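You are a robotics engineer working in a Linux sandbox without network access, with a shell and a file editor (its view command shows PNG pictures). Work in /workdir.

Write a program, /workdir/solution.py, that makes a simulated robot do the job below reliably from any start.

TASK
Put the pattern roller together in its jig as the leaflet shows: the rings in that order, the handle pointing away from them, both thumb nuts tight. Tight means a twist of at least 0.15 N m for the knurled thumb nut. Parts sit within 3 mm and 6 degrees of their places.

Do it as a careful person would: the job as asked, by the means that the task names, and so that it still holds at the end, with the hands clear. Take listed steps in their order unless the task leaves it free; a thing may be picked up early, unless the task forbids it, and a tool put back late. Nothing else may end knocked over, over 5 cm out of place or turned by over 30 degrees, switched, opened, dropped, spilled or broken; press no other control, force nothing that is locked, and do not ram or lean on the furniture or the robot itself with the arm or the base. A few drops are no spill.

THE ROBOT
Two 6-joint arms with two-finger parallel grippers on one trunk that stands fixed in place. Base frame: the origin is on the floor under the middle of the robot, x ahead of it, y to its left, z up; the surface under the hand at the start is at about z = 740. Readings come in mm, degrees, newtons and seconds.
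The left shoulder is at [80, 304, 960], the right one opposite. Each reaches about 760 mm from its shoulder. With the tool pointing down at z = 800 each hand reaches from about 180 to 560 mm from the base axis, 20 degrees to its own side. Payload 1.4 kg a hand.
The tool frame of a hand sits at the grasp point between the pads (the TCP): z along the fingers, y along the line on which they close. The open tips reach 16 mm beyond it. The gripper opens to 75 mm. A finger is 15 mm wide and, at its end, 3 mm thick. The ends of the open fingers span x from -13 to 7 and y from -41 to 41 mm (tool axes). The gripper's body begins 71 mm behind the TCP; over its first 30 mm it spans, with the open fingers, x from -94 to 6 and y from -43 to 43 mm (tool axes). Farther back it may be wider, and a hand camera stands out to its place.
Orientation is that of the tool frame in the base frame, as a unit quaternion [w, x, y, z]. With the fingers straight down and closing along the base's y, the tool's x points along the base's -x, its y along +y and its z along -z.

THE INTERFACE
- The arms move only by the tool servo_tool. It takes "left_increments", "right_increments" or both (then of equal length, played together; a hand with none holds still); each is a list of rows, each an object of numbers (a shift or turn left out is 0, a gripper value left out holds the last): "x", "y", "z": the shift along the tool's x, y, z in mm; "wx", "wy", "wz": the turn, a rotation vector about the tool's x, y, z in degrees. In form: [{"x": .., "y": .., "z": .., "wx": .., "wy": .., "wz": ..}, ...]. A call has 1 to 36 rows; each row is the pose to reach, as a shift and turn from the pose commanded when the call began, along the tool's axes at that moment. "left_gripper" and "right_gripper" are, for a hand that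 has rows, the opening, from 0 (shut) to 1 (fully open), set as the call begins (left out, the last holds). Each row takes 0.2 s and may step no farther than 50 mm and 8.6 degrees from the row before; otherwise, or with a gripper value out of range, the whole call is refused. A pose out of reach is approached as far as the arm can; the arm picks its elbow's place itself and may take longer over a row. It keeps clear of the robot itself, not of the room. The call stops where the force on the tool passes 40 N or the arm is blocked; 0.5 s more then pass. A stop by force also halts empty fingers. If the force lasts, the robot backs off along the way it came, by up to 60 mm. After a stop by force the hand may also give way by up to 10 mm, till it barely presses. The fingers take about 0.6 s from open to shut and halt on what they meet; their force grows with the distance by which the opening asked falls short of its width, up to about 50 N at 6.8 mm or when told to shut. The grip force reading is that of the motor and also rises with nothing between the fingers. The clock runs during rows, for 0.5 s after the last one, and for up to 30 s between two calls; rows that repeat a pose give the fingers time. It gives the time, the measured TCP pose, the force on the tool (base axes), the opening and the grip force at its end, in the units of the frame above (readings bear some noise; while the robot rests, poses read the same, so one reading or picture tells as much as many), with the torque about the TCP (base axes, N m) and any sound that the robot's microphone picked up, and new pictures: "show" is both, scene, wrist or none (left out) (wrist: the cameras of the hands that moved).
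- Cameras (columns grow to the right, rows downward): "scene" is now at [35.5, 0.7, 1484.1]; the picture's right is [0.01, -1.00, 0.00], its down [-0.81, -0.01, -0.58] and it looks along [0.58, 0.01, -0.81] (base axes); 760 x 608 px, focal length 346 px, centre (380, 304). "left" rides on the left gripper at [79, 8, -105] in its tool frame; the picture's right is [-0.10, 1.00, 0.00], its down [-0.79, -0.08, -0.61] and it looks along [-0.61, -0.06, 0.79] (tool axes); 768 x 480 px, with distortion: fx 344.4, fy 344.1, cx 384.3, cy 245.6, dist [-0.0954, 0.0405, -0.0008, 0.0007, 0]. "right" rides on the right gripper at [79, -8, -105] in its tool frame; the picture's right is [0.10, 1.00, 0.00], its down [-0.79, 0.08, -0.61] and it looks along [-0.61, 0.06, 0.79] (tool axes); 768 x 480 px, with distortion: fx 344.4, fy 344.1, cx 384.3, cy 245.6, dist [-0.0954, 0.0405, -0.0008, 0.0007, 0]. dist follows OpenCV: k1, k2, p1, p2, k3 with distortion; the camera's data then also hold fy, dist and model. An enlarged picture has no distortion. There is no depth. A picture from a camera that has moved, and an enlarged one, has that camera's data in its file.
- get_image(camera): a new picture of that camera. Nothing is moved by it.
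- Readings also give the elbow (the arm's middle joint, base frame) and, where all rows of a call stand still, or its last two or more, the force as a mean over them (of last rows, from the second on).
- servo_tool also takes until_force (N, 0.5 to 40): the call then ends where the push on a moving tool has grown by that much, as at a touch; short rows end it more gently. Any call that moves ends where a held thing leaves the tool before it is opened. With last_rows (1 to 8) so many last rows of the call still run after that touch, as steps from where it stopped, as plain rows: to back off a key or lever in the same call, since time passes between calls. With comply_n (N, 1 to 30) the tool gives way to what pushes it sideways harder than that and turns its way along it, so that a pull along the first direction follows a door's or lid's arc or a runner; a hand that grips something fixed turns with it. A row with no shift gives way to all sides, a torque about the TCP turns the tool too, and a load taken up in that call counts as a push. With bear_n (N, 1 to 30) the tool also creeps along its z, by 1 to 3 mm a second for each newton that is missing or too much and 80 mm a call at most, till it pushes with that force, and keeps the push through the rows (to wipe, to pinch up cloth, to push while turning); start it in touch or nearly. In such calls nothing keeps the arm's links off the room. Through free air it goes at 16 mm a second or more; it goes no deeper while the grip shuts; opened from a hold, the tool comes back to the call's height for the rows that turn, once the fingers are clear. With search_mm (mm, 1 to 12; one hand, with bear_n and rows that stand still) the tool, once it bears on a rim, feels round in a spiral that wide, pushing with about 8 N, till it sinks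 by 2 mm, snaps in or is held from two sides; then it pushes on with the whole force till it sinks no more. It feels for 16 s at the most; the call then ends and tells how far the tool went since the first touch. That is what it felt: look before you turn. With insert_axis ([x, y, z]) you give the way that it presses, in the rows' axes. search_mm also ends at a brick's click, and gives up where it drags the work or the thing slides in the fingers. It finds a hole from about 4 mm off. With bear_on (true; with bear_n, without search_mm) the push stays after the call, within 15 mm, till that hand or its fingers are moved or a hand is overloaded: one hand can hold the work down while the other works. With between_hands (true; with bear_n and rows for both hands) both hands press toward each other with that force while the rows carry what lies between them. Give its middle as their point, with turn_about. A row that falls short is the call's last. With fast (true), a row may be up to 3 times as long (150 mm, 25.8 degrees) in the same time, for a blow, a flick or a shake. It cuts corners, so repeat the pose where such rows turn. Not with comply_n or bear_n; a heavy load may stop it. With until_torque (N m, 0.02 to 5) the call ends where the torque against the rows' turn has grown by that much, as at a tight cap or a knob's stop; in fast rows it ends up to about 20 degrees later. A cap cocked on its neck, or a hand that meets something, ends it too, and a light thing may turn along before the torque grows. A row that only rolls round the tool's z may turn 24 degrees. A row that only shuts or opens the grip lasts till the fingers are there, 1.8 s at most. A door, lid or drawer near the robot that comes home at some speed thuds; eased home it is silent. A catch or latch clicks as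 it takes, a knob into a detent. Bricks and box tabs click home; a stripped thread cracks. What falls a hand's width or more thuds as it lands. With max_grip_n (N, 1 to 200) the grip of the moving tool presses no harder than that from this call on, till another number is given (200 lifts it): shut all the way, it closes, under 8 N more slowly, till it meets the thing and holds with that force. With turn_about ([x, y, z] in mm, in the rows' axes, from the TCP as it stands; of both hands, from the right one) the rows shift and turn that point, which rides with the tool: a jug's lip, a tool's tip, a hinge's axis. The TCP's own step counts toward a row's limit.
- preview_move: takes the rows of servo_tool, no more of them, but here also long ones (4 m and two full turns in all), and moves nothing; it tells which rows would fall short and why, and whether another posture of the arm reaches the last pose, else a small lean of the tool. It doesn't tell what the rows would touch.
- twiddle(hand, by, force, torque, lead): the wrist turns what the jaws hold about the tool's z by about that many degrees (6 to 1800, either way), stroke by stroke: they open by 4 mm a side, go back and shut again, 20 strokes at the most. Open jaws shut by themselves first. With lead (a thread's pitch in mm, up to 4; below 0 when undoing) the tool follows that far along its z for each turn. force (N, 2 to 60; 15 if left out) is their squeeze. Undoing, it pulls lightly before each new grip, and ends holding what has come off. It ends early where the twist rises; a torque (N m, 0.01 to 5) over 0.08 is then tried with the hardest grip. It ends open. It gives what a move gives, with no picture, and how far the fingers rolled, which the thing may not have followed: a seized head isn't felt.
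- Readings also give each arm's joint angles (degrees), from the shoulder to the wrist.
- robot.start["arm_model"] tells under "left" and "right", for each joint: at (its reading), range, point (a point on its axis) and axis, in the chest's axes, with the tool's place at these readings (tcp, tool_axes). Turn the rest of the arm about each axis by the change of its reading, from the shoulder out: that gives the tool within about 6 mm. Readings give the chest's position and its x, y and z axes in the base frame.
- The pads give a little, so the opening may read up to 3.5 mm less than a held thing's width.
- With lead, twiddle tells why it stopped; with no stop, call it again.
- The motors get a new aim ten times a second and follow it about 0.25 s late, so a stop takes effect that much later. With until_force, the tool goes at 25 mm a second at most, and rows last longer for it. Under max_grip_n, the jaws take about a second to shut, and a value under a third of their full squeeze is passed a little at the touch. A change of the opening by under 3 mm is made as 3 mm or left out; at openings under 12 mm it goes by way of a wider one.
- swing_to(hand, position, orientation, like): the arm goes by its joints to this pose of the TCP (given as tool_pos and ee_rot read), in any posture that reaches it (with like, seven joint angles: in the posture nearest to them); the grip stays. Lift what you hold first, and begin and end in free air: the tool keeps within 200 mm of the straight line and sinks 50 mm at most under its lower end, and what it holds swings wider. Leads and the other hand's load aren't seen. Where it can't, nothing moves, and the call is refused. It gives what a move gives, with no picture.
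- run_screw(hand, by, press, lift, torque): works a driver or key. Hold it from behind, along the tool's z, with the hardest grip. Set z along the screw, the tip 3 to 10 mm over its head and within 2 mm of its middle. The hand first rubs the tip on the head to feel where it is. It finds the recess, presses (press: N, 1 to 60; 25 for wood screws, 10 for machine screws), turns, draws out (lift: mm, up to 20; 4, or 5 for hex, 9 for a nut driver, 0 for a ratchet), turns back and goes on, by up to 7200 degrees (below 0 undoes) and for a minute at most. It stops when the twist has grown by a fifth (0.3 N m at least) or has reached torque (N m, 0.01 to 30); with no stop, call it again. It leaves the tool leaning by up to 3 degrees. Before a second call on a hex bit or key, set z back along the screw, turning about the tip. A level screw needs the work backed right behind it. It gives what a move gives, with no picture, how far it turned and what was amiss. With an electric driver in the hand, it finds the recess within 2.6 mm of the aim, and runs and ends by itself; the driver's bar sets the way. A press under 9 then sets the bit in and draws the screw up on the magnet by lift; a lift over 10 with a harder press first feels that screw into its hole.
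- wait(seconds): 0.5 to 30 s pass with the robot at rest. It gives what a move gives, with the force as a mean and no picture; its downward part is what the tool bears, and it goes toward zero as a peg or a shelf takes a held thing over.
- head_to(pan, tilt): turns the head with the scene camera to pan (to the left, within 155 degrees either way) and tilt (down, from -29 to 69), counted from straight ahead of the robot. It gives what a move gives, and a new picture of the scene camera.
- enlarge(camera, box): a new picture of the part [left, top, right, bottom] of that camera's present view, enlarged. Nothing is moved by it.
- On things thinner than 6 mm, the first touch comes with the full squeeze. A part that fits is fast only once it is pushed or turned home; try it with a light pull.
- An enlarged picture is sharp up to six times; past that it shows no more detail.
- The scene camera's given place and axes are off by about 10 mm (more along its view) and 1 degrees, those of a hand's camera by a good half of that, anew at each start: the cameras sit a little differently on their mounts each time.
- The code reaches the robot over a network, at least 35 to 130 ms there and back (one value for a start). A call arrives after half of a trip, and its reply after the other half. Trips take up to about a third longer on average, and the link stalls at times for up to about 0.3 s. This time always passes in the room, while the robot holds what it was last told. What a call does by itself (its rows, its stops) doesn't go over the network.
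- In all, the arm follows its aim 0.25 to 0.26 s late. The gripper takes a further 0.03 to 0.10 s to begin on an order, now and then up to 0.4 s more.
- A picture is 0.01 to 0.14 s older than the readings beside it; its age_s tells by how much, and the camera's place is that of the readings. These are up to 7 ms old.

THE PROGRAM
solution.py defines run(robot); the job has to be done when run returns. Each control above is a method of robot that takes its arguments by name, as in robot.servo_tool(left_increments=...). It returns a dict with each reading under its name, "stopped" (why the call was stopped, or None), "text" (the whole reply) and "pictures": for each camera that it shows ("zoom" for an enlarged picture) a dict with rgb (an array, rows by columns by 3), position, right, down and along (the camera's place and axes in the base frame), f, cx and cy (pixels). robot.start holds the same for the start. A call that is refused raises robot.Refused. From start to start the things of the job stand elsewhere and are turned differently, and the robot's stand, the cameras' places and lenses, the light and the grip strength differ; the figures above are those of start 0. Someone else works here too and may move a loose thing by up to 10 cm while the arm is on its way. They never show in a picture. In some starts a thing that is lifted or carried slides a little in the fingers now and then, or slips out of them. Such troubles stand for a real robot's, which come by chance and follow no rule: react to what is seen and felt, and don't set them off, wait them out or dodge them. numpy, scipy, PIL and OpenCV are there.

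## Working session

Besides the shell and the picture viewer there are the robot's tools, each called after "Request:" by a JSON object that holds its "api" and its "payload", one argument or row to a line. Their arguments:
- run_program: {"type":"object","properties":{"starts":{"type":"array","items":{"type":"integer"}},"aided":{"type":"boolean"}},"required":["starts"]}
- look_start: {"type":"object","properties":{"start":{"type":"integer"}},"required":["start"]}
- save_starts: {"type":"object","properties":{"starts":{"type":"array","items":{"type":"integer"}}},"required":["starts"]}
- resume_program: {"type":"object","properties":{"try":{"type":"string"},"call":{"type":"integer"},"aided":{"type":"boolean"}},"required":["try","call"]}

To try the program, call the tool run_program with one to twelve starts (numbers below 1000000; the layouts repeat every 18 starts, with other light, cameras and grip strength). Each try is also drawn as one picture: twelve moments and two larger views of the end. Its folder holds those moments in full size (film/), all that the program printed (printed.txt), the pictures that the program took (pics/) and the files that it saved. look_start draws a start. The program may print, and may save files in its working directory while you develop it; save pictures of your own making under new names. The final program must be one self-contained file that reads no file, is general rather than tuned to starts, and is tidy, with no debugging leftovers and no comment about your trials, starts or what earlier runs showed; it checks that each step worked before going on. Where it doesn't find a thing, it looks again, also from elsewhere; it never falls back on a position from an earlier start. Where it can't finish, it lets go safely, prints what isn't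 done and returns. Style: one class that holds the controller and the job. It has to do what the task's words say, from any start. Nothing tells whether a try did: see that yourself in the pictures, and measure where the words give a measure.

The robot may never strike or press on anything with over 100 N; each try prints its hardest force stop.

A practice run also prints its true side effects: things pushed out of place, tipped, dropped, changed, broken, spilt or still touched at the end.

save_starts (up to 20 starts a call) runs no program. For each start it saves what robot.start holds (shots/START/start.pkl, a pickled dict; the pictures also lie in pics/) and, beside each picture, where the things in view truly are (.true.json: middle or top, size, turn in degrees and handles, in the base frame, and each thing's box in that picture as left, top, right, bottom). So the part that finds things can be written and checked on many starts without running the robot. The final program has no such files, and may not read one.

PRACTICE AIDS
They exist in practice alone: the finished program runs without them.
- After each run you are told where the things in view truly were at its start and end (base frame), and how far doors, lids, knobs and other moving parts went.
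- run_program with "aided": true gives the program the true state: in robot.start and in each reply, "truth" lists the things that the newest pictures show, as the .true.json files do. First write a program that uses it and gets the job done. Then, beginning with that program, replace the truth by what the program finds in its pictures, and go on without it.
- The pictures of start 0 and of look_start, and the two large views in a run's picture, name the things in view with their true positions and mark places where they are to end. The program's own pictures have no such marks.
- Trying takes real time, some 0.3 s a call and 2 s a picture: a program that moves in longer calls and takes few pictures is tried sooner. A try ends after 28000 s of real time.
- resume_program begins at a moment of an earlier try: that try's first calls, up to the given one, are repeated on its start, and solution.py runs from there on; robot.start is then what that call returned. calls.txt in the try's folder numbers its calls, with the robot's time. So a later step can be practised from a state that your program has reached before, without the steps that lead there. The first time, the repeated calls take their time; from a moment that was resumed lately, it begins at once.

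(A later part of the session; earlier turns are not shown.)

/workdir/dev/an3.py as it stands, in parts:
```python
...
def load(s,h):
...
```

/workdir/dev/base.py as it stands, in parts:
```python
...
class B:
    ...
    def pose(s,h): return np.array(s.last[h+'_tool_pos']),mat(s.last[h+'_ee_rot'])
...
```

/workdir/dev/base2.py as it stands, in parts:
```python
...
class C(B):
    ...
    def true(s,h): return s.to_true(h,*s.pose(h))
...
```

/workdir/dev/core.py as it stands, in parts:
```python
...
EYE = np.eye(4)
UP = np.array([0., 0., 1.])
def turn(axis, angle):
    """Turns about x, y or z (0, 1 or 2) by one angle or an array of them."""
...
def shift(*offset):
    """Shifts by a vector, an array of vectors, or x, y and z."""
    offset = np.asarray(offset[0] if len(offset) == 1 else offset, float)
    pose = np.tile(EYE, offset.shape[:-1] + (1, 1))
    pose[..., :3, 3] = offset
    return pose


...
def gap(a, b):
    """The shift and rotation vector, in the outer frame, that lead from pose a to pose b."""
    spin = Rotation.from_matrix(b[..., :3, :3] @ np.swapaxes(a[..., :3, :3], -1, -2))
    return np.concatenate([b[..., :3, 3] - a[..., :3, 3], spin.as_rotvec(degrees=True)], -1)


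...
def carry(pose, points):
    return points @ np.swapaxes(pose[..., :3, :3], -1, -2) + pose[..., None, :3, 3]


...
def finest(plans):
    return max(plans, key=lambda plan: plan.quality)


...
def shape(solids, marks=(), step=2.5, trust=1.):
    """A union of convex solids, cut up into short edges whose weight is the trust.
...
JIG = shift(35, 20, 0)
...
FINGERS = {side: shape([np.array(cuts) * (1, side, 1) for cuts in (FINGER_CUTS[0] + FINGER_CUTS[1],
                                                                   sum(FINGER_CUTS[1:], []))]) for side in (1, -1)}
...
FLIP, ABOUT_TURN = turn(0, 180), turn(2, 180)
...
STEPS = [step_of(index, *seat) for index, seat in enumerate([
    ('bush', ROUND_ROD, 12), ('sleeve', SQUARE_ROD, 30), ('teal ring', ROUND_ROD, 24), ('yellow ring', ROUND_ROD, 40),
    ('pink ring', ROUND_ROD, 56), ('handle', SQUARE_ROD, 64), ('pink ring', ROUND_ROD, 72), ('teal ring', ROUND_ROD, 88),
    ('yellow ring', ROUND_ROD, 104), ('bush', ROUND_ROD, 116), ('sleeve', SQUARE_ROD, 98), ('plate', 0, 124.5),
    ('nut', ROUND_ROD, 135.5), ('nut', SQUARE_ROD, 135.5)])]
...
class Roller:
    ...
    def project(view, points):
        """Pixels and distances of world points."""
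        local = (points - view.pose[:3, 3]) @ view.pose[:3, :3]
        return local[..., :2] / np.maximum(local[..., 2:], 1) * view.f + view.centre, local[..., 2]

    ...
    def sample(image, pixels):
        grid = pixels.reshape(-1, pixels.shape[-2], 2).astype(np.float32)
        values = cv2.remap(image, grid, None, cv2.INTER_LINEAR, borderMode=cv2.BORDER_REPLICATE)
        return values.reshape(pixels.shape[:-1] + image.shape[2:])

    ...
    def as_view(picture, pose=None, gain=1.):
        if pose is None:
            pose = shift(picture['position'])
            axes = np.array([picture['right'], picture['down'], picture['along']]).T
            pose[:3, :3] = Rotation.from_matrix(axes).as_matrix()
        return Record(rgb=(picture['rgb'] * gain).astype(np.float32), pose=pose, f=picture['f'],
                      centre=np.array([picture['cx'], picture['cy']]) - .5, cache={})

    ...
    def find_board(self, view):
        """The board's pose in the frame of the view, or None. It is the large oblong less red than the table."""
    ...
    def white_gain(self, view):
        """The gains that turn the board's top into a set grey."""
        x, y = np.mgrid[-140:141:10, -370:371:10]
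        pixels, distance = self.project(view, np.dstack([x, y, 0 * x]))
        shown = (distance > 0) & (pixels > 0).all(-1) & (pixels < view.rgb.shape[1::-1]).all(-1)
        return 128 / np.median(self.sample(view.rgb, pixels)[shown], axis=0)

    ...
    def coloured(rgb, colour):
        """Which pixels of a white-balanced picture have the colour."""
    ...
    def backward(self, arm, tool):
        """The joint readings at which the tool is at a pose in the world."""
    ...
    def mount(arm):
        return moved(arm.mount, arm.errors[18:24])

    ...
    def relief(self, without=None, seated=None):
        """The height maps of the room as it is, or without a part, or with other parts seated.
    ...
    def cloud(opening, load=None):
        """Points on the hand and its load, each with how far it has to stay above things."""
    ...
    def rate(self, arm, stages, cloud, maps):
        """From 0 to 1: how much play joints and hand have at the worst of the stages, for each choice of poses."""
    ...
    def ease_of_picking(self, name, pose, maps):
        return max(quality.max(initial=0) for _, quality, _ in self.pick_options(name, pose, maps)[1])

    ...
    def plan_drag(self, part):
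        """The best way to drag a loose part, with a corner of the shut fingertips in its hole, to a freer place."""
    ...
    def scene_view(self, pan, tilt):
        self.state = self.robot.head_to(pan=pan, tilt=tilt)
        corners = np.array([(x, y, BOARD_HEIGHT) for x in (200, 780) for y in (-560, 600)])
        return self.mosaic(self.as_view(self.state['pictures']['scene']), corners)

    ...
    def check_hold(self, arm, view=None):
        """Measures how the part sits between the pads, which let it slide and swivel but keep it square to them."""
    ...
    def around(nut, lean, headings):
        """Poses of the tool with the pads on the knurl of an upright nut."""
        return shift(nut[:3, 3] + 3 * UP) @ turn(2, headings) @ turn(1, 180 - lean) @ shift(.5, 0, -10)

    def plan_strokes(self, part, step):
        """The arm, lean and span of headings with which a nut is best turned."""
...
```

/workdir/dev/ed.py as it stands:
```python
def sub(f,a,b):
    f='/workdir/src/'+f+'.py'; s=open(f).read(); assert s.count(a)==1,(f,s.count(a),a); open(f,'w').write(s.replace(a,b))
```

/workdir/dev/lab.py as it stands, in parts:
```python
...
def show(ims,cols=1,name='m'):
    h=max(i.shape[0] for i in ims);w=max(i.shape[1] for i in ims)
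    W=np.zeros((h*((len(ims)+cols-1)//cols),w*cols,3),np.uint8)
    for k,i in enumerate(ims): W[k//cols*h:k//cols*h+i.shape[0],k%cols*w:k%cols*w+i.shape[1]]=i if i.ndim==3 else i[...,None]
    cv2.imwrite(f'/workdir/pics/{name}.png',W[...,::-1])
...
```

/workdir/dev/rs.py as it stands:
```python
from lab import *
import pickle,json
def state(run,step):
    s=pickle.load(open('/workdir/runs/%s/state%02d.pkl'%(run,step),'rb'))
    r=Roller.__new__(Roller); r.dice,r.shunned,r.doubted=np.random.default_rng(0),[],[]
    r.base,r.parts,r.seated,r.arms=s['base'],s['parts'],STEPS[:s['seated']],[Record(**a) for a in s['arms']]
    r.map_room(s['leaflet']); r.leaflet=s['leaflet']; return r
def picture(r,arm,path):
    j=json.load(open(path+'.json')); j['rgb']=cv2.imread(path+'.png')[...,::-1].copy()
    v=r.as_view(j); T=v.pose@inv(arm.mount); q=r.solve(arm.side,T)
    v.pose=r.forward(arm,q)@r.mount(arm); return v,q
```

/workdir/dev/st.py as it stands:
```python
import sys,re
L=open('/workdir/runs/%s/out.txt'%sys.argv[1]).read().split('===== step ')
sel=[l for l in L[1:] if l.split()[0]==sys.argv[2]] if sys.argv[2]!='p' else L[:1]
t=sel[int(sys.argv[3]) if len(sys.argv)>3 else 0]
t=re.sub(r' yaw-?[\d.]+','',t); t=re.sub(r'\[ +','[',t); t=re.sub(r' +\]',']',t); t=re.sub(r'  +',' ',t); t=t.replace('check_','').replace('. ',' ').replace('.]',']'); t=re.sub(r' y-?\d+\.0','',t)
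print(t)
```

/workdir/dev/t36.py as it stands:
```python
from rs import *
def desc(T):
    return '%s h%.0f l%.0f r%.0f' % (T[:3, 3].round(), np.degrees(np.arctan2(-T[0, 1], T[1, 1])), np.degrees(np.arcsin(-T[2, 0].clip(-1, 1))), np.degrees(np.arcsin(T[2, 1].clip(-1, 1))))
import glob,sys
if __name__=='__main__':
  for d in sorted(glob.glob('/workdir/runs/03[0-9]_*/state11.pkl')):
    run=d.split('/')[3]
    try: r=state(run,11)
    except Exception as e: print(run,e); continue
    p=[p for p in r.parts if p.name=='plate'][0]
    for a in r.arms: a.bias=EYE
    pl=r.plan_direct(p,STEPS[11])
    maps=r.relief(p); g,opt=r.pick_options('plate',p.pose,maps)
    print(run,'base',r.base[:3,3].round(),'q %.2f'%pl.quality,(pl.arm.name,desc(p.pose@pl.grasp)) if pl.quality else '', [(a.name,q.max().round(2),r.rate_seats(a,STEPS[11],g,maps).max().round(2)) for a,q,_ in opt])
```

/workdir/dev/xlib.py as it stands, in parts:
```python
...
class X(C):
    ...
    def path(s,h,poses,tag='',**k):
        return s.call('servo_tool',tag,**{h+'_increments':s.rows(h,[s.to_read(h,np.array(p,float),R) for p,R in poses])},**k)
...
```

```bash
cd /workdir/dev; python st.py 035_start45 5 1 | cut -c1-170 | grep -v take_bear| tail -45; cat > t38.py <<'E'
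from t36 import *
r=state('035_start45',11); r.parts=[]
for a in r.arms: a.bias=EYE
for k,n in (12,12),(13,13),(12,14):
    r.seated=[Record(name=s.name,pose=s.pose) for s in STEPS[:n] if s.index!=k]
    p=Record(name='nut',pose=shift(0,0,7*(n<14))@STEPS[k].pose); r.parts=[p]
    pl=r.plan_strokes(p,STEPS[k]); print(k,pl.quality,pl.arm.name,pl.lean,pl.headings[[0,-1]])
    print(r.backward(pl.arm,r.around(p.pose,pl.lean,pl.headings[::8])).round())
E
python t38.py
```

```text
 travel right to [-287.4 -491.5 267.8] h8 l-1 r1 pace [4 36 36]
 travel left to [-135.9 126.1 115.8] h98 l-19 r-16 pace [4 34 36]
 586.1 detect: handle [] [0 0 0]
 travel left to [-289.4 361.2 268.1] h-2 l5 r1 pace [4 34 36]
 travel right to [-96.3 -110.6 165.8] h-68 l-5 r38 pace [4 36 36]
 599.6 detect: handle [] [35 29 40]
 travel right to [-287.9 -491.7 267.9] h8 l-1 r1 pace [4 36 36]
 travel left to [-316.4 376.7 196.4] h-70 l7 r10 pace [4 25 36]
 616.6 detect: handle [] [69 37 58]
 travel left to [-289.8 360 269.1] h-2 l5 r1 pace [4 25 36]
 626.3 allowed: NO 
 626.3 go_to: NO 
 travel right to [-123.1 -226 116.8] h-81 l-3 r11 pace [4 36 36]
 632.1 detect: handle [(np.float64(0.75), array([-174., -131., 2]))] [92 83 92]
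 plan handle right q0.39 open 37 [-175.8 -186.3 27] h87 l-22 r1 
 travel right to [-173.9 -165.5 77.8] h87 l-22 r1 pace [4 36 36]
 644.3 inspect: handle [-175.6 -137.6 0] ax[-89 1] moved [-1.9 -6.1 -2 12.2 -1.5 1.4] #125 TRUE [-177 -189 0] t90 [64]
 644.3 approach: NO [76 75 64]
 plan handle right q0.52 open 30 [-175.1 -196.1 9.8] h89 l-0 r15 
 travel right to [-160.9 -196.4 62.9] h89 l-0 r15 pace [4 12 20]
 648.9 inspect: handle [-175.5 -136.1 0] ax[-86.4 3.6] moved [0.1 1.5 -0 0 -0 -2.6] #126 TRUE [-177 -189 0] t90 [69]
 653.1 inspect: handle [-174.7 -137.1 0] ax[-86.7 3.3] moved [0.9 -1.1 -0 -0 -0 0.3] #127 TRUE [-177 -189 0] t90 [84]
 659.1 hold: slid [2.6 0.3 -0.2 -0.1] w 20.8 F [-0 1 -2] #128 TRUE [-179 -190 7] t90 [80]
 travel right to [25.6 -60.9 166.3] h93 l-1 r-74 pace [4 36 36]
 665.4 aim: [-5.6 -20.9 166] ax[-0.8 -0.2] corr [-0 -0.2 0.1] slid [-0.2 0.2 -0.1 -0.5] F [-0 -0 1] #129 TRUE [-5 -72 165] t180 [91 94]
 667.4 aim: [0.7 -25.3 156.8] ax[-0.2 0.3] corr [0.3 -1 -0.2] slid [-0 -0 0.1 0] F [-2 -2 1] #130 TRUE [0 -77 157] t179 [91 94]
 669.6 hold: SINK [0.3 -26.2 148.4] ax[0.4 0.6] slid [0 -0 0 0] w 20.8 F [-2 -1 1] #131 TRUE [0 -77 148] t179 [91]
 671.2 hold: SINK [-0.4 -25.8 143.4] ax[0.1 0.3] slid [0.1 0 -0 0.2] w 20.8 F [-1 -1 1] #132 TRUE [0 -77 143] t179 [91]
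 672.6 aim: [-0.3 -26.2 137.2] ax[0.4 0.4] corr [-0 -1.3 0.4] slid [-0.1 0 0.1 -0.1] F [-1 0 1] #133 TRUE [0 -77 136] t179 [90 92]
 673.8 aim: [-0.6 -24.9 135.7] ax[-0.1 -0.1] corr [0.1 -1.4 0.2] slid [-0 0 0 -0] F [0 -0 1] #134 TRUE [0 -76 135] t180 [89 92]
 676.0 hold: SINK [0.4 -25.7 129.2] ax[0.7 0.4] slid [0.5 -0 -0.3 1.1] w 20.8 F [-1 -1 0] #135 TRUE [0 -76 128] t180 [78]
 677.8 hold: SINK [-1.1 -27.9 123.2] ax[-0.6 1.1] slid [2 -0.3 -1.7 2.1] w 20.8 F [-0 -0 2] #136 TRUE [1 -76 121] t179 [66]
 679.8 hold: SINK [2.3 -24.5 111.8] ax[-0.6 -1.2] slid [-2.5 0.3 1.9 -3.1] w 20.8 F [-2 -3 2] #137 TRUE [4 -76 110] t179 [89]
 681.7 hold: SINK [-0.2 -24.4 99] ax[0 -0] slid [-0 -0 0 -0.1] w 20.8 F [-2 -3 2] #138 TRUE [0 -76 98] t180 [91]
 683.5 hold: SINK [0.2 -25.2 86.2] ax[-0.4 0.3] slid [0.1 0 -0.1 0.1] w 20.8 F [-2 -2 2] #139 TRUE [0 -76 85] t180 [94]
 685.3 hold: SINK [0.6 -25.2 73.5] ax[0.6 0.2] slid [-0.1 0 -0 -0.1] w 20.8 F [-0 -2 2] #140 TRUE [0 -76 73] t180 [95]
 686.9 hold: SINK [0.6 -24.8 65.6] ax[0.4 0] slid [0 -0 -0.1 -0.1] w 20.8 F [-2 -3 2] #141 TRUE [0 -76 65] t179 [92]
 release at [25.8 -60.7 68] h92 l-1 r-75 [35.6 -4.8 65.6] ax[0.4 0]
 690.1 find_on_rod: None score 0.46 at seat 0.46 median 0.08 #142 TRUE [1 -76 63] t178 
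 690.1 !! thread: it is not to be seen on its rod [91.4 93.8 95 92.5]
 690.1 !! install: it is not to be seen on its rod [91.4 93.8 95 92.5]
 travel right to [-289.2 -491.4 269] h8 l-1 r1 pace [4 36 36]
 697.4 find_on_rod: 0.8023173058630277 score 0.65 at seat 0.64 median 0.08 #143 TRUE [1 -76 63] t178 [76 76 76]
 697.4 survey: #144 handle [35 -5 65]; teal ring [-115 361 8]; pink ring [42 207 8]; yellow ring [-24 79 8]; sleeve [-97 -208 22]; plate [-35 -200 9]; nut [27 -137 7]; nu

12 0.29625832211777625 left 25 [  0. -40.]
[[ 22.  57.  37.  66. 100.  22.]
 [ 20.  55.  41.  63.  91.   2.]
 [ 19.  57.  37.  66.  82. -17.]]
13 0.0 left 5 [180. 140.]
[[  27.   69.   14.  106.   89. -151.]
 [  26.   69.   14.  107.   91. -172.]
 [  25.   69.   14.  106.   93.  167.]]
12 0.32921463800669576 left 25 [  0. -40.]
[[ 21.  57.  39.  64. 100.  22.]
 [ 20.  55.  42.  61.  91.   2.]
 [ 19.  57.  39.  65.  82. -17.]]
```

```bash
cd /workdir; cp -r src src_v7; cd dev; cat ed.py; python - <<'E'
from ed import sub
sub('k_nuts','''        """Poses of the tool with the pads on the knurl of an upright nut."""
        return shift(nut[:3, 3] + 3 * UP) @ turn(2, headings) @ turn(1, 180 - lean) @ shift(.5, 0, -10)''',
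'''        """Poses of the tool with the pads on the knurl of an upright nut and the fingertips clear of the plate."""
        tool = turn(1, 180 - lean) @ shift(.5, 0, -10)
        rise = -4 - carry(tool, FINGERS[1].corners)[:, 2].min()
        return shift(nut[:3, 3] + rise * UP) @ turn(2, headings) @ tool''')
E
python t38.py
```

```text
def sub(f,a,b):
    f='/workdir/src/'+f+'.py'; s=open(f).read(); assert s.count(a)==1,(f,s.count(a),a); open(f,'w').write(s.replace(a,b))
12 1.1099999999999999 left 35 [ 20. -60.]
[[ 24.  51.  52.  55. 115.  41.]
 [ 22.  45.  63.  43. 104.  21.]
 [ 20.  43.  66.  40.  91.   2.]
 [ 17.  45.  62.  44.  78. -17.]
 [ 15.  51.  51.  56.  67. -37.]]
13 0.9273794603683317 left 40 [ 20. -70.]
[[ 31.  54.  46.  55. 121.  45.]
 [ 28.  46.  63.  39. 109.  24.]
 [ 25.  43.  68.  32.  94.   6.]
 [ 22.  45.  66.  35.  79. -12.]
 [ 19.  50.  55.  47.  66. -31.]]
12 1.1099999999999999 left 35 [ 20. -60.]
[[ 24.  51.  53.  53. 115.  41.]
 [ 22.  45.  64.  42. 104.  21.]
 [ 20.  43.  67.  38.  91.   2.]
 [ 17.  45.  64.  42.  78. -17.]
 [ 15.  51.  53.  54.  67. -37.]]
```

```bash
cd /workdir/dev; python - <<'E'
from ed import sub
sub('b_models','''    twins the turns that make no difference to it."""''','''    twins the turns that make no difference to it, or that the play in its holes allows."""''')
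sub('b_models','''twins=[EYE, FLIP, ABOUT_TURN, FLIP @ ABOUT_TURN]),''','''twins=[turn(0, roll + cant) @ way for roll in (0, 180) for cant in (0, -2, 2, -3, 3, -4, 4)
                         for way in (EYE, ABOUT_TURN)]),''')
sub('g_plan','''        quality = self.rate(arm, stages, self.cloud(known.width + 8), maps)
''','''        cants = np.degrees(norm(known.twins[:, :2, 2], axis=1))
        quality = self.rate(arm, stages, self.cloud(known.width + 8), maps) * (1 - (cants / 6) ** 2)
''')
sub('g_plan','''        clear = np.array([[1.4]] if abs(pose[2, :3]).max() > .99 else [[1.4], [.45 * np.ptp(heights)]])
''','''        clear = np.array([[2.4 if name == 'plate' else 1.4], [.45 * np.ptp(heights)]])
        clear = clear[:1] if abs(pose[2, :3]).max() > .99 else clear
''')
sub('g_plan','''        return plan if plan.quality > .1 or part.name == 'nut' else finest([plan, self.plan_drag(part)])''',
'''        if plan.quality > .1 or part.name == 'nut' or self.ease_of_picking(part.name, part.pose, self.relief(part)) > .7:
            return plan
        return finest([plan, self.plan_drag(part)])''')
E
python t36.py; ls ../runs/035_start48/pics | wc -l; ls ../runs/035_start48/pics | sed -n '500,506p'; grep -n "enlarge" ../runs/035_start48/calls.txt | awk '$2>636 && $2<657' | head -20;  sed -n '600,603p' ../runs/035_start48/calls.txt
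```

```text
030_start14 base [-360.  -98. -773.] q 0.99 ('left', '[ -35. -197.   25.] h-87 l25 r0') [('left', np.float64(1.0), np.float64(0.99)), ('right', np.float64(1.0), np.float64(0.98))]
035_start37 base [-503.  -26. -760.] q 0.93 ('left', '[ -35. -196.   23.] h-87 l45 r0') [('left', np.float64(1.0), np.float64(0.93)), ('right', np.float64(1.0), np.float64(0.93))]
035_start41 base [-415.   -3. -733.] q 0.99 ('left', '[ -35. -197.   25.] h-87 l25 r-0') [('left', np.float64(1.0), np.float64(0.99)), ('right', np.float64(1.0), np.float64(0.98))]
035_start42 base [-443. -113. -758.] q 0.92 ('left', '[ -35. -196.   24.] h-87 l40 r-0') [('left', np.float64(1.0), np.float64(0.92)), ('right', np.float64(1.0), np.float64(0.9))]
035_start43 base [-489.   14. -760.] q 0.87 ('left', '[ -36. -183.   23.] h-87 l50 r0') [('left', np.float64(1.0), np.float64(0.93)), ('right', np.float64(1.0), np.float64(0.93))]
035_start45 base [-528.  -69. -748.] q 0.32 ('left', '[ -35. -195.   23.] h-87 l50 r0') [('left', np.float64(1.0), np.float64(0.41)), ('right', np.float64(1.0), np.float64(0.12))]
035_start46 base [-443. -112. -748.] q 0.95 ('left', '[ -35. -196.   24.] h-87 l40 r0') [('left', np.float64(1.0), np.float64(0.95)), ('right', np.float64(1.0), np.float64(0.93))]
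035_start47 base [-505.  -19. -739.] q 0.93 ('left', '[ -35. -195.   23.] h-87 l45 r0') [('left', np.float64(1.0), np.float64(0.93)), ('right', np.float64(1.0), np.float64(0.92))]
035_start48 base [-470.  -25. -755.] q 0.89 ('left', '[ -36. -183.   23.] h-87 l50 r0') [('left', np.float64(1.0), np.float64(0.92)), ('right', np.float64(1.0), np.float64(0.92))]
035_start49 base [-411.  -74. -748.] q 0.96 ('left', '[ -35. -196.   24.] h-87 l35 r0') [('left', np.float64(1.0), np.float64(0.96)), ('right', np.float64(1.0), np.float64(0.95))]
035_start51 base [-476.  -83. -758.] q 0.76 ('right', '[ -34. -217.   23.] h93 l50 r-0') [('left', np.float64(1.0), np.float64(0.73)), ('right', np.float64(1.0), np.float64(0.9))]
634
664_zoom.png
665_zoom.json
665_zoom.png
667_zoom.json
667_zoom.png
669_zoom.json
669_zoom.png
554:554 636.9 s enlarge
556:556 638.3 s enlarge
558:558 639.5 s enlarge
560:560 640.7 s enlarge
562:562 643.0 s enlarge
564:564 644.4 s enlarge
566:566 645.6 s enlarge
568:568 646.8 s enlarge
570:570 649.1 s enlarge
572:572 650.3 s enlarge
574:574 651.6 s enlarge
576:576 652.8 s enlarge
578:578 654.0 s enlarge
580:580 656.6 s enlarge
600 679.4 s servo_tool
601 679.8 s preview_move
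602 683.9 s servo_tool
603 684.0 s preview_move
```

```bash
cd /workdir/dev; cat > t39.py <<'E'
from t36 import *
def fake(r,arm,path,width):
    j=json.load(open(path+'.json')); j['rgb']=cv2.imread(path+'.png')[...,::-1].copy()
    v=r.as_view(j); T=v.pose@inv(arm.mount)
    r.state={arm.name+'_tool_pos':T[:3,3],arm.name+'_ee_rot':np.roll(Rotation.from_matrix(T[:3,:3]).as_quat(),1),arm.name+'_gripper_width':width}
    v.pose=r.tool(arm)@r.mount(arm); return v
if __name__=='__main__':
    r=state('035_start48',9); a=r.arms[1]; a.bias=shift(-.4,0,.5)
    P='/workdir/runs/035_start48/pics/%d_zoom'
    v=fake(r,a,P%554,19.5)
    pose=inv(r.tool(a))@JIG@shift(1.1,26,127.9)
    a.held=Record(name='bush',pose=pose,planned=pose,squash=EYE)
    fit=r.fit; sh=[]
    def f(*x,**k): o=fit(*x,**k); sh.append(round(o[1]*100)); return o
    r.fit=f
    for n in range(554,581,2):
        v=fake(r,a,P%n,19.5); sh.clear(); t=time.time()
        try: r.check_hold(a,v)
        except RuntimeError as e: print(e)
        print(n,gap(pose,a.held.pose).round(1),sh,'%.2fs'%(time.time()-t))
E
python t39.py
```

```text
it doesn't sit in the fingers as it should
554 [0. 0. 0. 0. 0. 0.] [0, 0, 0] 0.03s
it doesn't sit in the fingers as it should
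556 [0. 0. 0. 0. 0. 0.] [0, 0, 0] 0.03s
it doesn't sit in the fingers as it should
558 [0. 0. 0. 0. 0. 0.] [0, 0, 0] 0.03sTraceback (most recent call last):
  File "/workdir/dev/t39.py", line 17, in <module>
    v=fake(r,a,P%n,19.5); sh.clear(); t=time.time()
  File "/workdir/dev/t39.py", line 3, in fake
    j=json.load(open(path+'.json')); j['rgb']=cv2.imread(path+'.png')[...,::-1].copy()
                ~~~~^^^^^^^^^^^^^^
FileNotFoundError: [Errno 2] No such file or directory: '/workdir/runs/035_start48/pics/560_zoom.json'
```

```bash
cd /workdir/runs/035_start48; cat pics/556_zoom.json | tr -d ' \n' | cut -c1-600; echo; python - <<'E'
import cv2,glob,numpy as np
fs=sorted(glob.glob('pics/*_zoom.png'))
small={f:cv2.resize(cv2.imread(f),(32,20),interpolation=cv2.INTER_AREA).astype(float) for f in fs}
for n in range(157,173):
    d=cv2.resize(cv2.imread('d%03d.jpg'%n),(32,20),interpolation=cv2.INTER_AREA)
    print(n,min(fs,key=lambda f:abs(small[f]-d).mean()),end='; ')
E
```

```text
{"position":[450.2,167.5,938.2],"right":[0.8208,0.571,0.02],"down":[0.2195,-0.3474,0.9117],"along":[0.5274,-0.7438,-0.4105],"f":1243.7,"cx":346.3,"cy":310.1,"age_s":0.042}

157 pics/596_zoom.png; 158 pics/598_zoom.png; 159 pics/600_zoom.png; 160 pics/602_zoom.png; 161 pics/604_zoom.png; 162 pics/606_zoom.png; 163 pics/608_zoom.png; 164 pics/610_zoom.png; 165 pics/613_zoom.png; 166 pics/615_zoom.png; 167 pics/617_zoom.png; 168 pics/619_zoom.png; 169 pics/621_zoom.png; 170 pics/623_zoom.png; 171 pics/625_zoom.png; 172 pics/627_zoom.png; 
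```

```bash
cd /workdir/dev; sed -i 's/P%554/P%600/; s/for n in range(554,581,2):/for n in (600,602,604,606,608,610,613,615,617,619,621,623,625,627):/' t39.py; python t39.py
```

```text
600 [ 0.3  2.3  0.2  0.2 -0.1 -0.1] [77] 0.06s
602 [-2.6  2.7  4.7 -0.1 -4.   0.1] [64] 0.05s
604 [ 0.2  2.4  0.4  0.1 -0.2 -0.1] [94] 0.05s
606 [ 0.4  2.3  0.1  0.2 -0.1 -0.1] [89] 0.04s
608 [ 0.6  2.3 -0.1  0.2 -0.2 -0.1] [87] 0.04s
610 [-3.2  2.9  5.4 -0.2 -4.5  0.2] [57] 0.04s
613 [ 0.2  2.4  0.3  0.1 -0.3 -0.2] [92] 0.05s
615 [ 0.4  2.3  0.2  0.2 -0.3 -0.1] [94] 0.05s
617 [ 0.4  2.3  0.1  0.2 -0.3 -0.1] [87] 0.04s
619 [ 0.4  2.3  0.1  0.2 -0.2 -0.2] [91] 0.04s
621 [ 0.4  2.3  0.1  0.2 -0.2 -0.1] [93] 0.05s
623 [-2.3  2.5  4.2 -0.2 -4.1  0.2] [63] 0.05s
625 [-2.3  2.9  3.9 -1.2 -4.1  0.8] [54] 0.05s
627 [-4.1  3.   6.8 -0.1 -4.6  0.1] [56] 0.04s
```

```bash
cd /workdir/dev; python - <<'E'
from ed import sub
sub('e_parts','''        pose = slide @ pose
        motion, share, _ = self.fit([view], [(form, pose @ squash)], pose[:3, 3], slack, screens, (14, 10, 6, 4, 3, 2))
        spin =''','''        fits = [(*self.fit([view], [(form, start @ squash)], start[:3, 3], slack, screens, reaches), start)
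                for start, reaches in ((slide @ pose, (14, 10, 6, 4, 3, 2)), (pose, (5, 4, 3, 2)))]
        motion, share, _, pose = fits[int(fits[1][1] > fits[0][1] + .03)]
        spin =''')
E
python t39.py
```

```text
600 [ 0.3  2.3  0.2  0.2 -0.1 -0.1] [77, 30] 0.04s
602 [ 0.3  2.3  0.2  0.1 -0.2 -0.1] [64, 89] 0.04s
604 [ 0.4  2.3  0.2  0.1 -0.1 -0.1] [94, 94] 0.04s
606 [ 0.4  2.3  0.1  0.2 -0.1 -0.1] [89, 89] 0.04s
608 [ 0.6  2.3 -0.1  0.2 -0.2 -0.1] [87, 87] 0.03s
610 [ 0.3  2.3  0.2  0.2 -0.2 -0.1] [60, 89] 0.04s
613 [ 0.3  2.3  0.2  0.2 -0.2 -0.1] [92, 92] 0.04s
615 [ 0.4  2.3  0.1  0.2 -0.3 -0.1] [94, 94] 0.04s
617 [ 0.4  2.3  0.1  0.2 -0.3 -0.1] [87, 87] 0.03s
619 [ 0.4  2.3  0.1  0.2 -0.2 -0.2] [91, 91] 0.04s
621 [ 0.4  2.3  0.1  0.2 -0.2 -0.1] [93, 93] 0.04s
623 [ 0.4  2.3  0.1  0.2 -0.2 -0.1] [63, 84] 0.04s
625 [ 0.5  2.3  0.   0.2 -0.2 -0.1] [85, 85] 0.04s
627 [ 0.5  2.3 -0.1  0.2 -0.3 -0.1] [87, 87] 0.04s
```

```bash
cd /workdir/dev; python - <<'E'
import cv2
a=cv2.imread('/workdir/runs/035_start45/d001.jpg'); print(a.shape); s=1500/a.shape[1]
cv2.imwrite('/workdir/pics/m.png',cv2.resize(a,None,fx=s,fy=s,interpolation=cv2.INTER_AREA))
E
grep -n "handle" ../runs/035_start45/out.txt | cut -c1-200 | head -20
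```

```text
(1216, 3040, 3)
4:   6.2 detect: handle [] [45]
52: 166.7 detect: handle [] [44]
218:===== step 5 handle time 524.6 real 1112 TRUE [ 0.  0. 71.] t0 y-90.0
222: 533.6 detect: handle [(np.float64(0.63), array([-221.,   21.,    0.]))] [46 42 41]
223:       plan handle right q0.78 open 37 [-219.6  -18.1   10.6] h90 l10 r15 
233: 555.7 detect: handle [] [42 25]
235:===== step 5 handle time 555.7 real 1161 
238: 574.3 detect: handle [] [71 69 72]
242: 586.1 detect: handle [] [0 0 0]
246: 599.6 detect: handle [] [35 29 40]
250: 616.6 detect: handle [] [69 37 58]
256: 632.1 detect: handle [(np.float64(0.75), array([-174., -131.,    2.]))] [92 83 92]
257:       plan handle right q0.39 open 37 [-175.8 -186.3   27. ] h87 l-22 r1 
260: 644.3 inspect: handle [-175.6 -137.6    0. ] ax[-89.   1.] yaw-91.0 moved [-1.9 -6.1 -2.  12.2 -1.5  1.4] #125 TRUE [-177. -189.    0.] t90 y-92.0 [64]
262:       plan handle right q0.52 open 30 [-175.1 -196.1    9.8] h89 l-0 r15 
265: 648.9 inspect: handle [-175.5 -136.1    0. ] ax[-86.4   3.6] yaw-93.6 moved [ 0.1  1.5 -0.   0.  -0.  -2.6] #126 TRUE [-177. -189.    0.] t90 y-92.0 [69]
266: 653.1 inspect: handle [-174.7 -137.1    0. ] ax[-86.7   3.3] yaw-93.3 moved [ 0.9 -1.1 -0.  -0.  -0.   0.3] #127 TRUE [-177. -189.    0.] t90 y-92.0 [84]
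289: 697.4 survey: #144 handle [35. -5. 65.]; teal ring [-115.  361.    8.]; pink ring [ 42. 207.   8.]; yellow ring [-24.  79.   8.]; sleeve [ -97. -208.   22.]; plate [ -35. -200.    9.]; nut [  27.
290:===== step 5 handle time 697.4 real 1380 
```

View /workdir/pics/m.png

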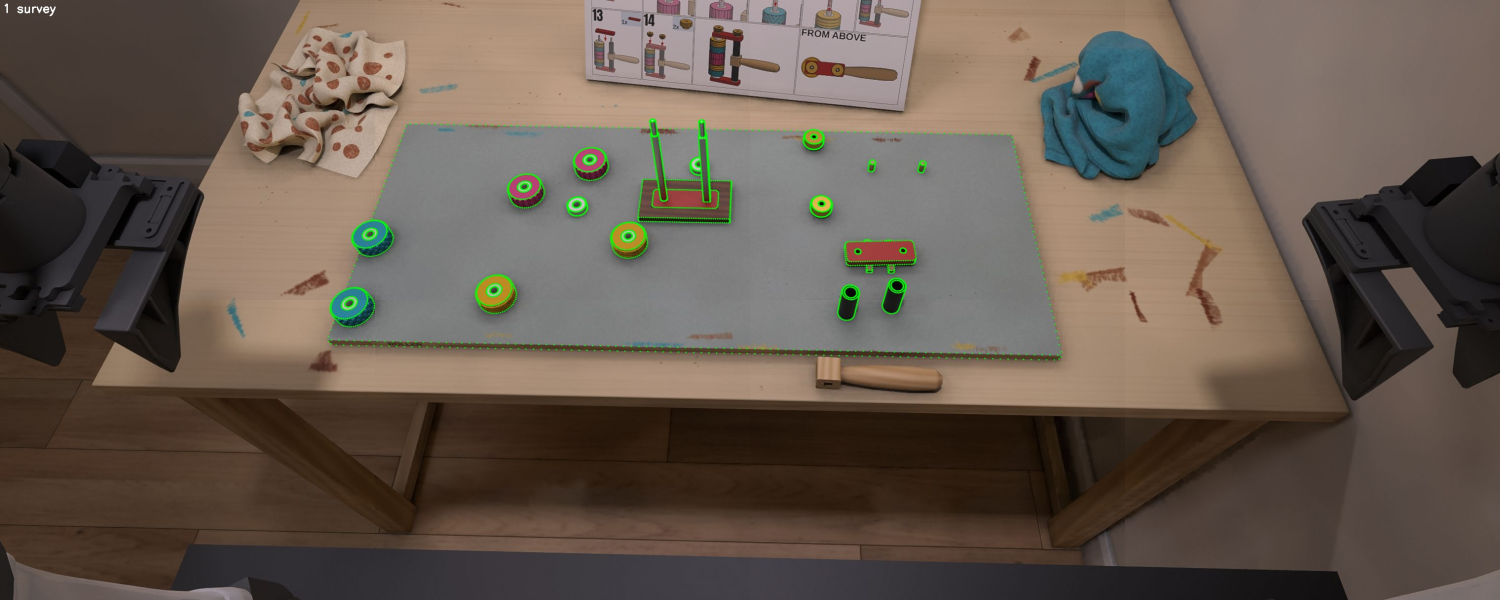

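```bash
cd /workdir; grep -h "detect: handle" runs/0[23]*/out.txt | cut -c1-100 | head; grep -l "detect: handle \[\]" runs/0[23]*/out.txt; python - <<'E'
import glob,json,numpy as np
for f in sorted(glob.glob('/workdir/shots/*/pics/*scene*.true.json'),key=lambda f:int(f.split('/')[3])):
    j=json.load(open(f)); j=j['things'] if isinstance(j,dict) else j
    b=[t for t in j if 'board' in t['name']]
    if not b: print(f); continue
    b=np.array(b[0]['centre'])
    print(f.split('/')[3],[(t['name'],(np.array(t['centre'])-b).tolist(),t.get('tilt')) for t in j if any(k in t['name'] for k in('handle','ring','bush','nut','sleeve','plate')) and ('handle' in t['name'] or (abs(np.array(t['centre'])-b)[:2]>(150,380)).any())])
E
```

```text
   6.8 detect: handle [(0.78, array([ 123., -298.,   12.]))] [69 96 53]
   6.2 detect: handle [] [45]
 166.7 detect: handle [] [44]
 533.6 detect: handle [(np.float64(0.63), array([-221.,   21.,    0.]))] [46 42 41]
 555.7 detect: handle [] [42 25]
 574.3 detect: handle [] [71 69 72]
 586.1 detect: handle [] [0 0 0]
 599.6 detect: handle [] [35 29 40]
 616.6 detect: handle [] [69 37 58]
 632.1 detect: handle [(np.float64(0.75), array([-174., -131.,    2.]))] [92 83 92]
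runs/035_start45/out.txt
0 [('wooden handle', [-129.0, -218.0, 11.0], 0)]
1 [('teal pattern ring', [-159.0, 258.0, 3.0], 29), ('yellow pattern ring', [-169.0, 167.0, 1.0], 19), ('black sleeve', [-159.0, -167.0, 9.0], 0), ('wooden handle', [80.0, -326.0, 11.0], 0), ('knurled thumb nut', [182.0, -239.0, -6.0], 0)]
2 [('wooden handle', [73.0, -174.0, 11.0], 0)]
3 [('yellow pattern ring', [-169.0, 171.0, 1.0], 19), ('wooden handle', [106.0, -340.0, 11.0], 0)]
4 [('wooden handle', [25.0, -201.0, 11.0], 0)]
5 [('wooden handle', [25.0, -201.0, 11.0], 0)]
6 [('wooden handle', [25.0, -201.0, 11.0], 0)]
7 [('wooden handle', [87.0, -174.0, 11.0], 0)]
8 [('teal pattern ring', [-72.0, 391.0, 3.0], 25), ('yellow pattern ring', [-157.0, 193.0, 4.0], 31), ('wooden handle', [44.0, -278.0, 11.0], 0)]
9 [('wooden handle', [-177.0, -189.0, -1.0], 90)]
10 [('wooden handle', [90.0, -338.0, 11.0], 0)]
11 [('black sleeve', [-166.0, -179.0, 9.0], 0), ('wooden handle', [25.0, -201.0, 11.0], 0)]
12 [('wooden handle', [45.0, -339.0, 11.0], 0)]
13 [('wooden handle', [34.0, -224.0, 11.0], 0)]
14 [('yellow pattern ring', [-156.0, 220.0, 5.0], 36), ('wooden handle', [25.0, -201.0, 11.0], 0)]
/workdir/shots/15/pics/000_scene.true.json
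16 [('yellow pattern ring', [-157.0, 208.0, 4.0], 31), ('wooden handle', [43.0, -275.0, 11.0], 0)]
17 [('teal pattern ring', [-58.0, 389.0, 3.0], 27), ('yellow pattern ring', [-159.0, 168.0, 3.0], 29), ('wooden handle', [68.0, -252.0, 11.0], 0)]
```

```bash
cd /workdir/dev; cat fake.py; grep -l "import.*fake\|from fake" *.py; cat $(grep -l "from fake" *.py | tail -1); ls ../runs | tr '\n' ' '
```

```text
from lab import *
class Fake:
    def __init__(s,start):
        s.L,s.o=data.load(start); s.start=s.L[0][1]; s.tiles=[(p,k['box']) for t,p,r,k in s.o if t=='tile']
        f=sorted(glob.glob(data.folder(start)+'/pics/*_scene.png'))[-1]
        s.whole=[r for t,r,k in s.L if t=='head_to'][0]['pictures']['scene']; s.whole['rgb']=cv2.imread(f)[...,::-1].copy()
    def enlarge(s,camera,box):
        p,b=min(s.tiles,key=lambda t:np.abs(np.array(t[1])-box).sum()); return {'pictures':{'zoom':p}}
def scene(s):
    r=Roller.__new__(Roller); r.robot=Fake(s); r.bench=740.
    v=r.mosaic(r.as_view(r.robot.whole),np.array([[x,y,740] for x in(200,760) for y in(-560,600)]))
    B=r.find_board(v); v.pose=inv(B)@v.pose; r.base=inv(B); v.rgb*=r.white_gain(v).astype(np.float32)
    return r,v,B
def truthparts(s):
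    T=data.truth(s); b=np.array([t for t in T if 'board' in t['name']][0]['centre']); b[2]=752; out=[]
    for t in T:
        k=[n for n in('teal p','yellow','pink','bush','sleeve','nut','plate','handle') if n in t['name']]
        if not k: continue
        k=k[0].split()[0]; P=shift(np.array(t['centre'])-b)@turn(2,t['yaw'])
        if k=='handle': P=P@shift(-51,0,0)
        if not any(o[0]==k and norm(o[1][:3,3]-P[:3,3])<15 for o in out): out.append((k,P,t['tilt']))
    return b,out
FORM=dict(teal=RING,yellow=RING,pink=RING,bush=BUSH,sleeve=SLEEVE,nut=NUT,plate=PLATE,handle=HANDLE)
def resid(r,v,form,P,screens=(),reach=3):
    """local points, local outward-ish offset vectors (mm)"""
    p,a,w=r.outline(v,[(form,P)],screens)
    if len(p)<3: return np.zeros((0,8))
    u,n,seen=r.across(v,p,a); off,st=r.edges(v,u,n,reach); d=r.project(v,p)[1]
    N=unit(np.c_[n,-(n*(u-v.centre)).sum(1)/v.f]@v.pose[:3,:3].T)
    return np.c_[carry(inv(P),p),N@P[:3,:3],off*d/v.f,st*(seen>.3)]
t10.py
t11.py
t13.py
t16.py
t2.py
t3.py
t4.py
t5.py
t6.py
t7.py
t8.py
t9.py
from fake import *
for s in map(int,sys.argv[1:]):
    r,v,B=scene(s); b,parts=truthparts(s)
    screens=[(FITTINGS,EYE),(FRAME,JIG)]+[(FORM[k],P) for k,P,t in parts if k!='bush']
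    old=r.identify
    def ident(view,name,pixel,screens):
        sh,P=old(view,name,pixel,screens)
        if P is not None: print(s,name,'%.2f'%sh,P[:3,3],'seek %.2f'%r.seek(view,[(KINDS[name].form,P)],1,screens)[0],'col',r.colour_share(view,name,P,screens))
        return sh,P
    r.identify=ident
    r.detect(v,'bush',6,screens)
    print([(k,round(r.seek(v,[(FORM[k],P)],1,[])[0],2)) for k,P,t in parts])
002_start1 003_start1 004_start0 005_start0 005_start10 005_start8 006_start10 007_start10 008_start10 009_start8 010_start18 010_start19 010_start20 010_start21 010_start22 010_start23 010_start24 010_start25 010_start26 011_start25 011_start27 011_start28 011_start29 011_start30 011_start31 011_start32 011_start33 011_start34 011_start35 012_start3 013_start5 014_start2 014_start5 015_start5 016_start5 017_start5 018_start5 019_start5 020_start5 021_start5 022_start5 023_start5 024_start19 024_start21 024_start25 024_start27 024_start5 026_start0 026_start1 026_start14 026_start2 026_start3 026_start4 026_start7 026_start8 026_start9 027_start9 028_start14 029_start14 030_start14 030_start9 031_start9 032_start9 033_start9 034_start14 035_start37 035_start41 035_start42 035_start43 035_start45 035_start46 035_start47 035_start48 035_start49 035_start51 
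```

```bash
cd /workdir/dev; ls ../runs/035_start45/pics | head -30 | tr '\n' ' '; ls ../runs/011_start27/pics | head -30 | tr '\n' ' '; cat > sv.py <<'E'
from t36 import *
def load(path):
    j=json.load(open(path[:-4]+'.json')); j['rgb']=cv2.imread(path)[...,::-1].copy(); return j
class Replay:
    def __init__(s,run,n=0):
        fs=sorted(glob.glob('/workdir/runs/%s/pics/*.png'%run),key=lambda f:int(f.split('/')[-1].split('_')[0]))
        ks=[k for k,f in enumerate(fs[:-1]) if 'scene' in f and 'zoom' in fs[k+1]]
        s.count=len(ks); s.fs=fs[ks[n]:]
    def head_to(s,**k): return {'pictures':{'scene':load(s.fs.pop(0))}}
    def enlarge(s,**k): return {'pictures':{'zoom':load(s.fs.pop(0))}}
def scene(run,n=0):
    r=Roller.__new__(Roller); r.robot=Replay(run,n); r.dice,r.shunned,r.doubted,r.parts,r.seated=np.random.default_rng(0),[],[],[],[]
    v=r.scene_view(0,55); B=r.find_board(v); v.pose=inv(B)@v.pose; v.rgb*=r.white_gain(v); r.base=inv(B); return r,v
def runs():
    d={}
    for f in sorted(glob.glob('/workdir/runs/0[1-9]*')):
        if glob.glob(f+'/d001.jpg') and 'survey: #1 ' in open(f+'/out.txt').read() or f.split('/')[-1][:3] in('010','011'): d[int(f.split('start')[1])]=f.split('/')[-1]
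    return [d[k] for k in sorted(d)]
if __name__=='__main__':
    ims=[]
    for run in '035_start45','026_start9','024_start27':
        r,v=scene(run)
        x, y = np.mgrid[-215:235:2, -590:591:2]
        px=r.project(v, np.dstack([x, y, np.full(x.shape, 8.)]))[0]
        top=r.sample(v.rgb,px); w=r.coloured(top,'wood')
        g=np.uint8(np.log(top+8).mean(2)*40); odd=abs(g.astype(int)-cv2.medianBlur(g,41))>4
        ims+=[top.clip(0,255).astype(np.uint8)[::-1,::-1],np.uint8(w*100+(w&odd)*150)[::-1,::-1]]
    show(ims,2)
E
python sv.py
```

```text
000_left.json 000_left.png 000_right.json 000_right.png 000_scene.json 000_scene.png 005_scene.json 005_scene.png 006_zoom.json 006_zoom.png 007_zoom.json 007_zoom.png 008_zoom.json 008_zoom.png 009_zoom.json 009_zoom.png 010_zoom.json 010_zoom.png 011_zoom.json 011_zoom.png 012_zoom.json 012_zoom.png 013_zoom.json 013_zoom.png 018_zoom.json 018_zoom.png 019_zoom.json 019_zoom.png 023_zoom.json 023_zoom.png ls: cannot access '../runs/011_start27/pics': No such file or directory
Traceback (most recent call last):
  File "/workdir/dev/sv.py", line 22, in <module>
    r,v=scene(run)
        ~~~~~^^^^^
  File "/workdir/dev/sv.py", line 12, in scene
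    r=Roller.__new__(Roller); r.robot=Replay(run,n); r.dice,r.shunned,r.doubted,r.parts,r.seated=np.random.default_rng(0),[],[],[],[]
                                      ~~~~~~^^^^^^^
  File "/workdir/dev/sv.py", line 8, in __init__
    s.count=len(ks); s.fs=fs[ks[n]:]
                             ~~^^^
IndexError: list index out of range
```

View /workdir/pics/m.png

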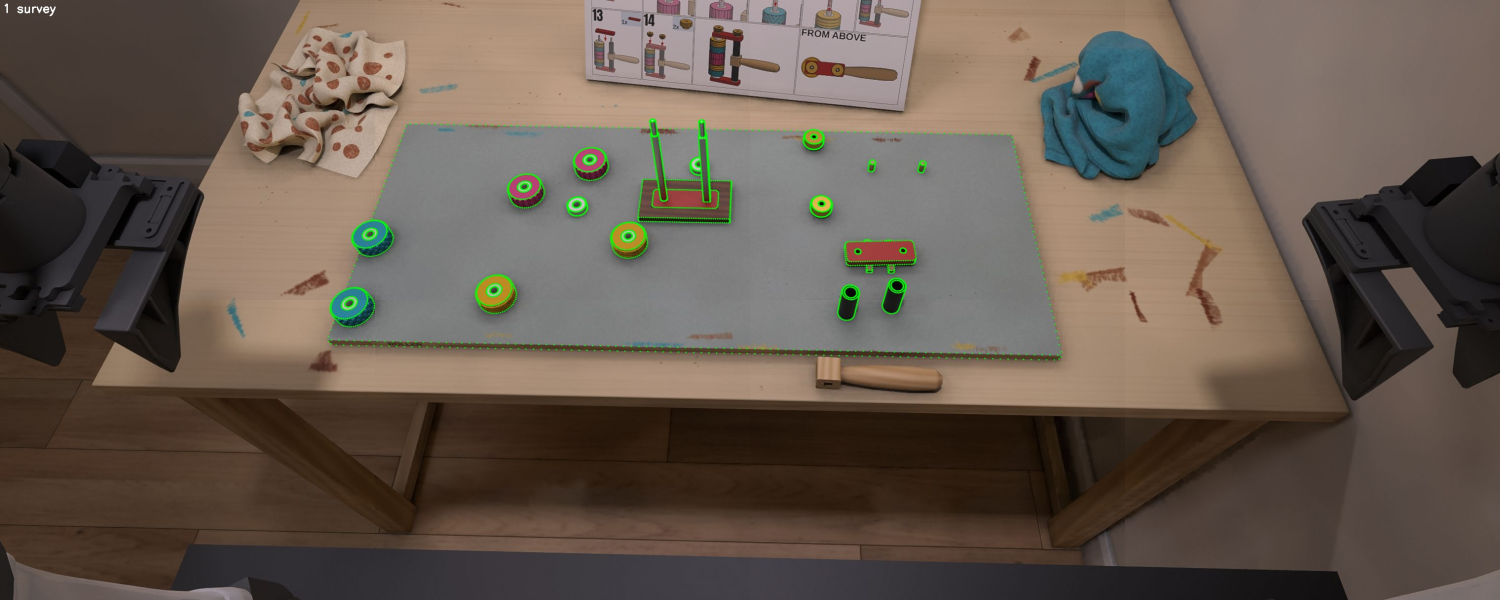

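```bash
cd /workdir/dev; ls -d ../runs/*/pics | cut -d/ -f3 | tr '\n' ' '; head -20 data.py; ls ../runs/011_start27 | head; df -h /workdir | tail -1
```

```text
002_start1 027_start9 028_start14 029_start14 030_start14 030_start9 031_start9 032_start9 033_start9 034_start14 035_start37 035_start41 035_start42 035_start43 035_start45 035_start46 035_start47 035_start48 035_start49 035_start51 import pickle,glob,json,numpy as np,cv2
def folder(s): return sorted(glob.glob(f'/workdir/runs/01[01]_start{s}'))[-1]
def load(s):
    f=folder(s); L=pickle.load(open(f+'/log.pkl','rb'))
    files=sorted(glob.glob(f+'/pics/*_zoom.png')); i=0; out=[]; last=None
    for tag,r,k in L:
        if 'left_tool_pos' in r: last=r
        if 'zoom' in r.get('pictures',{}):
            p=r['pictures']['zoom']; p['rgb']=cv2.imread(files[i])[...,::-1].copy(); i+=1
            out.append((tag,p,last,k))
    return L,out
def truth(s):
    L=pickle.load(open(folder(s)+'/log.pkl','rb')); seen={}
    for tag,r,k in L:
        T=r.get('truth'); T=T['things'] if isinstance(T,dict) else T or []
        for t in T: seen[(t['name'],tuple(np.round(t['centre'],-0)))]=t
    return list(seen.values())
calls.txt
film.png
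log.pkl
printed.txt
solution.py
/dev/vda        252G  3.8G   78G   5% /
```

```bash
cd /workdir/dev; python - <<'E'
s=open('sv.py').read()
s=s.replace("""if glob.glob(f+'/d001.jpg') and 'survey: #1 ' in open(f+'/out.txt').read() or f.split('/')[-1][:3] in('010','011'):""","""if glob.glob(f+'/pics/005_scene.png') and glob.glob(f+'/pics/006_zoom.png'):""").replace("'035_start45','026_start9','024_start27'","'035_start45','030_start9','035_start37'")
open('sv.py','w').write(s)
E
python sv.py
```

```text
(no output)
```

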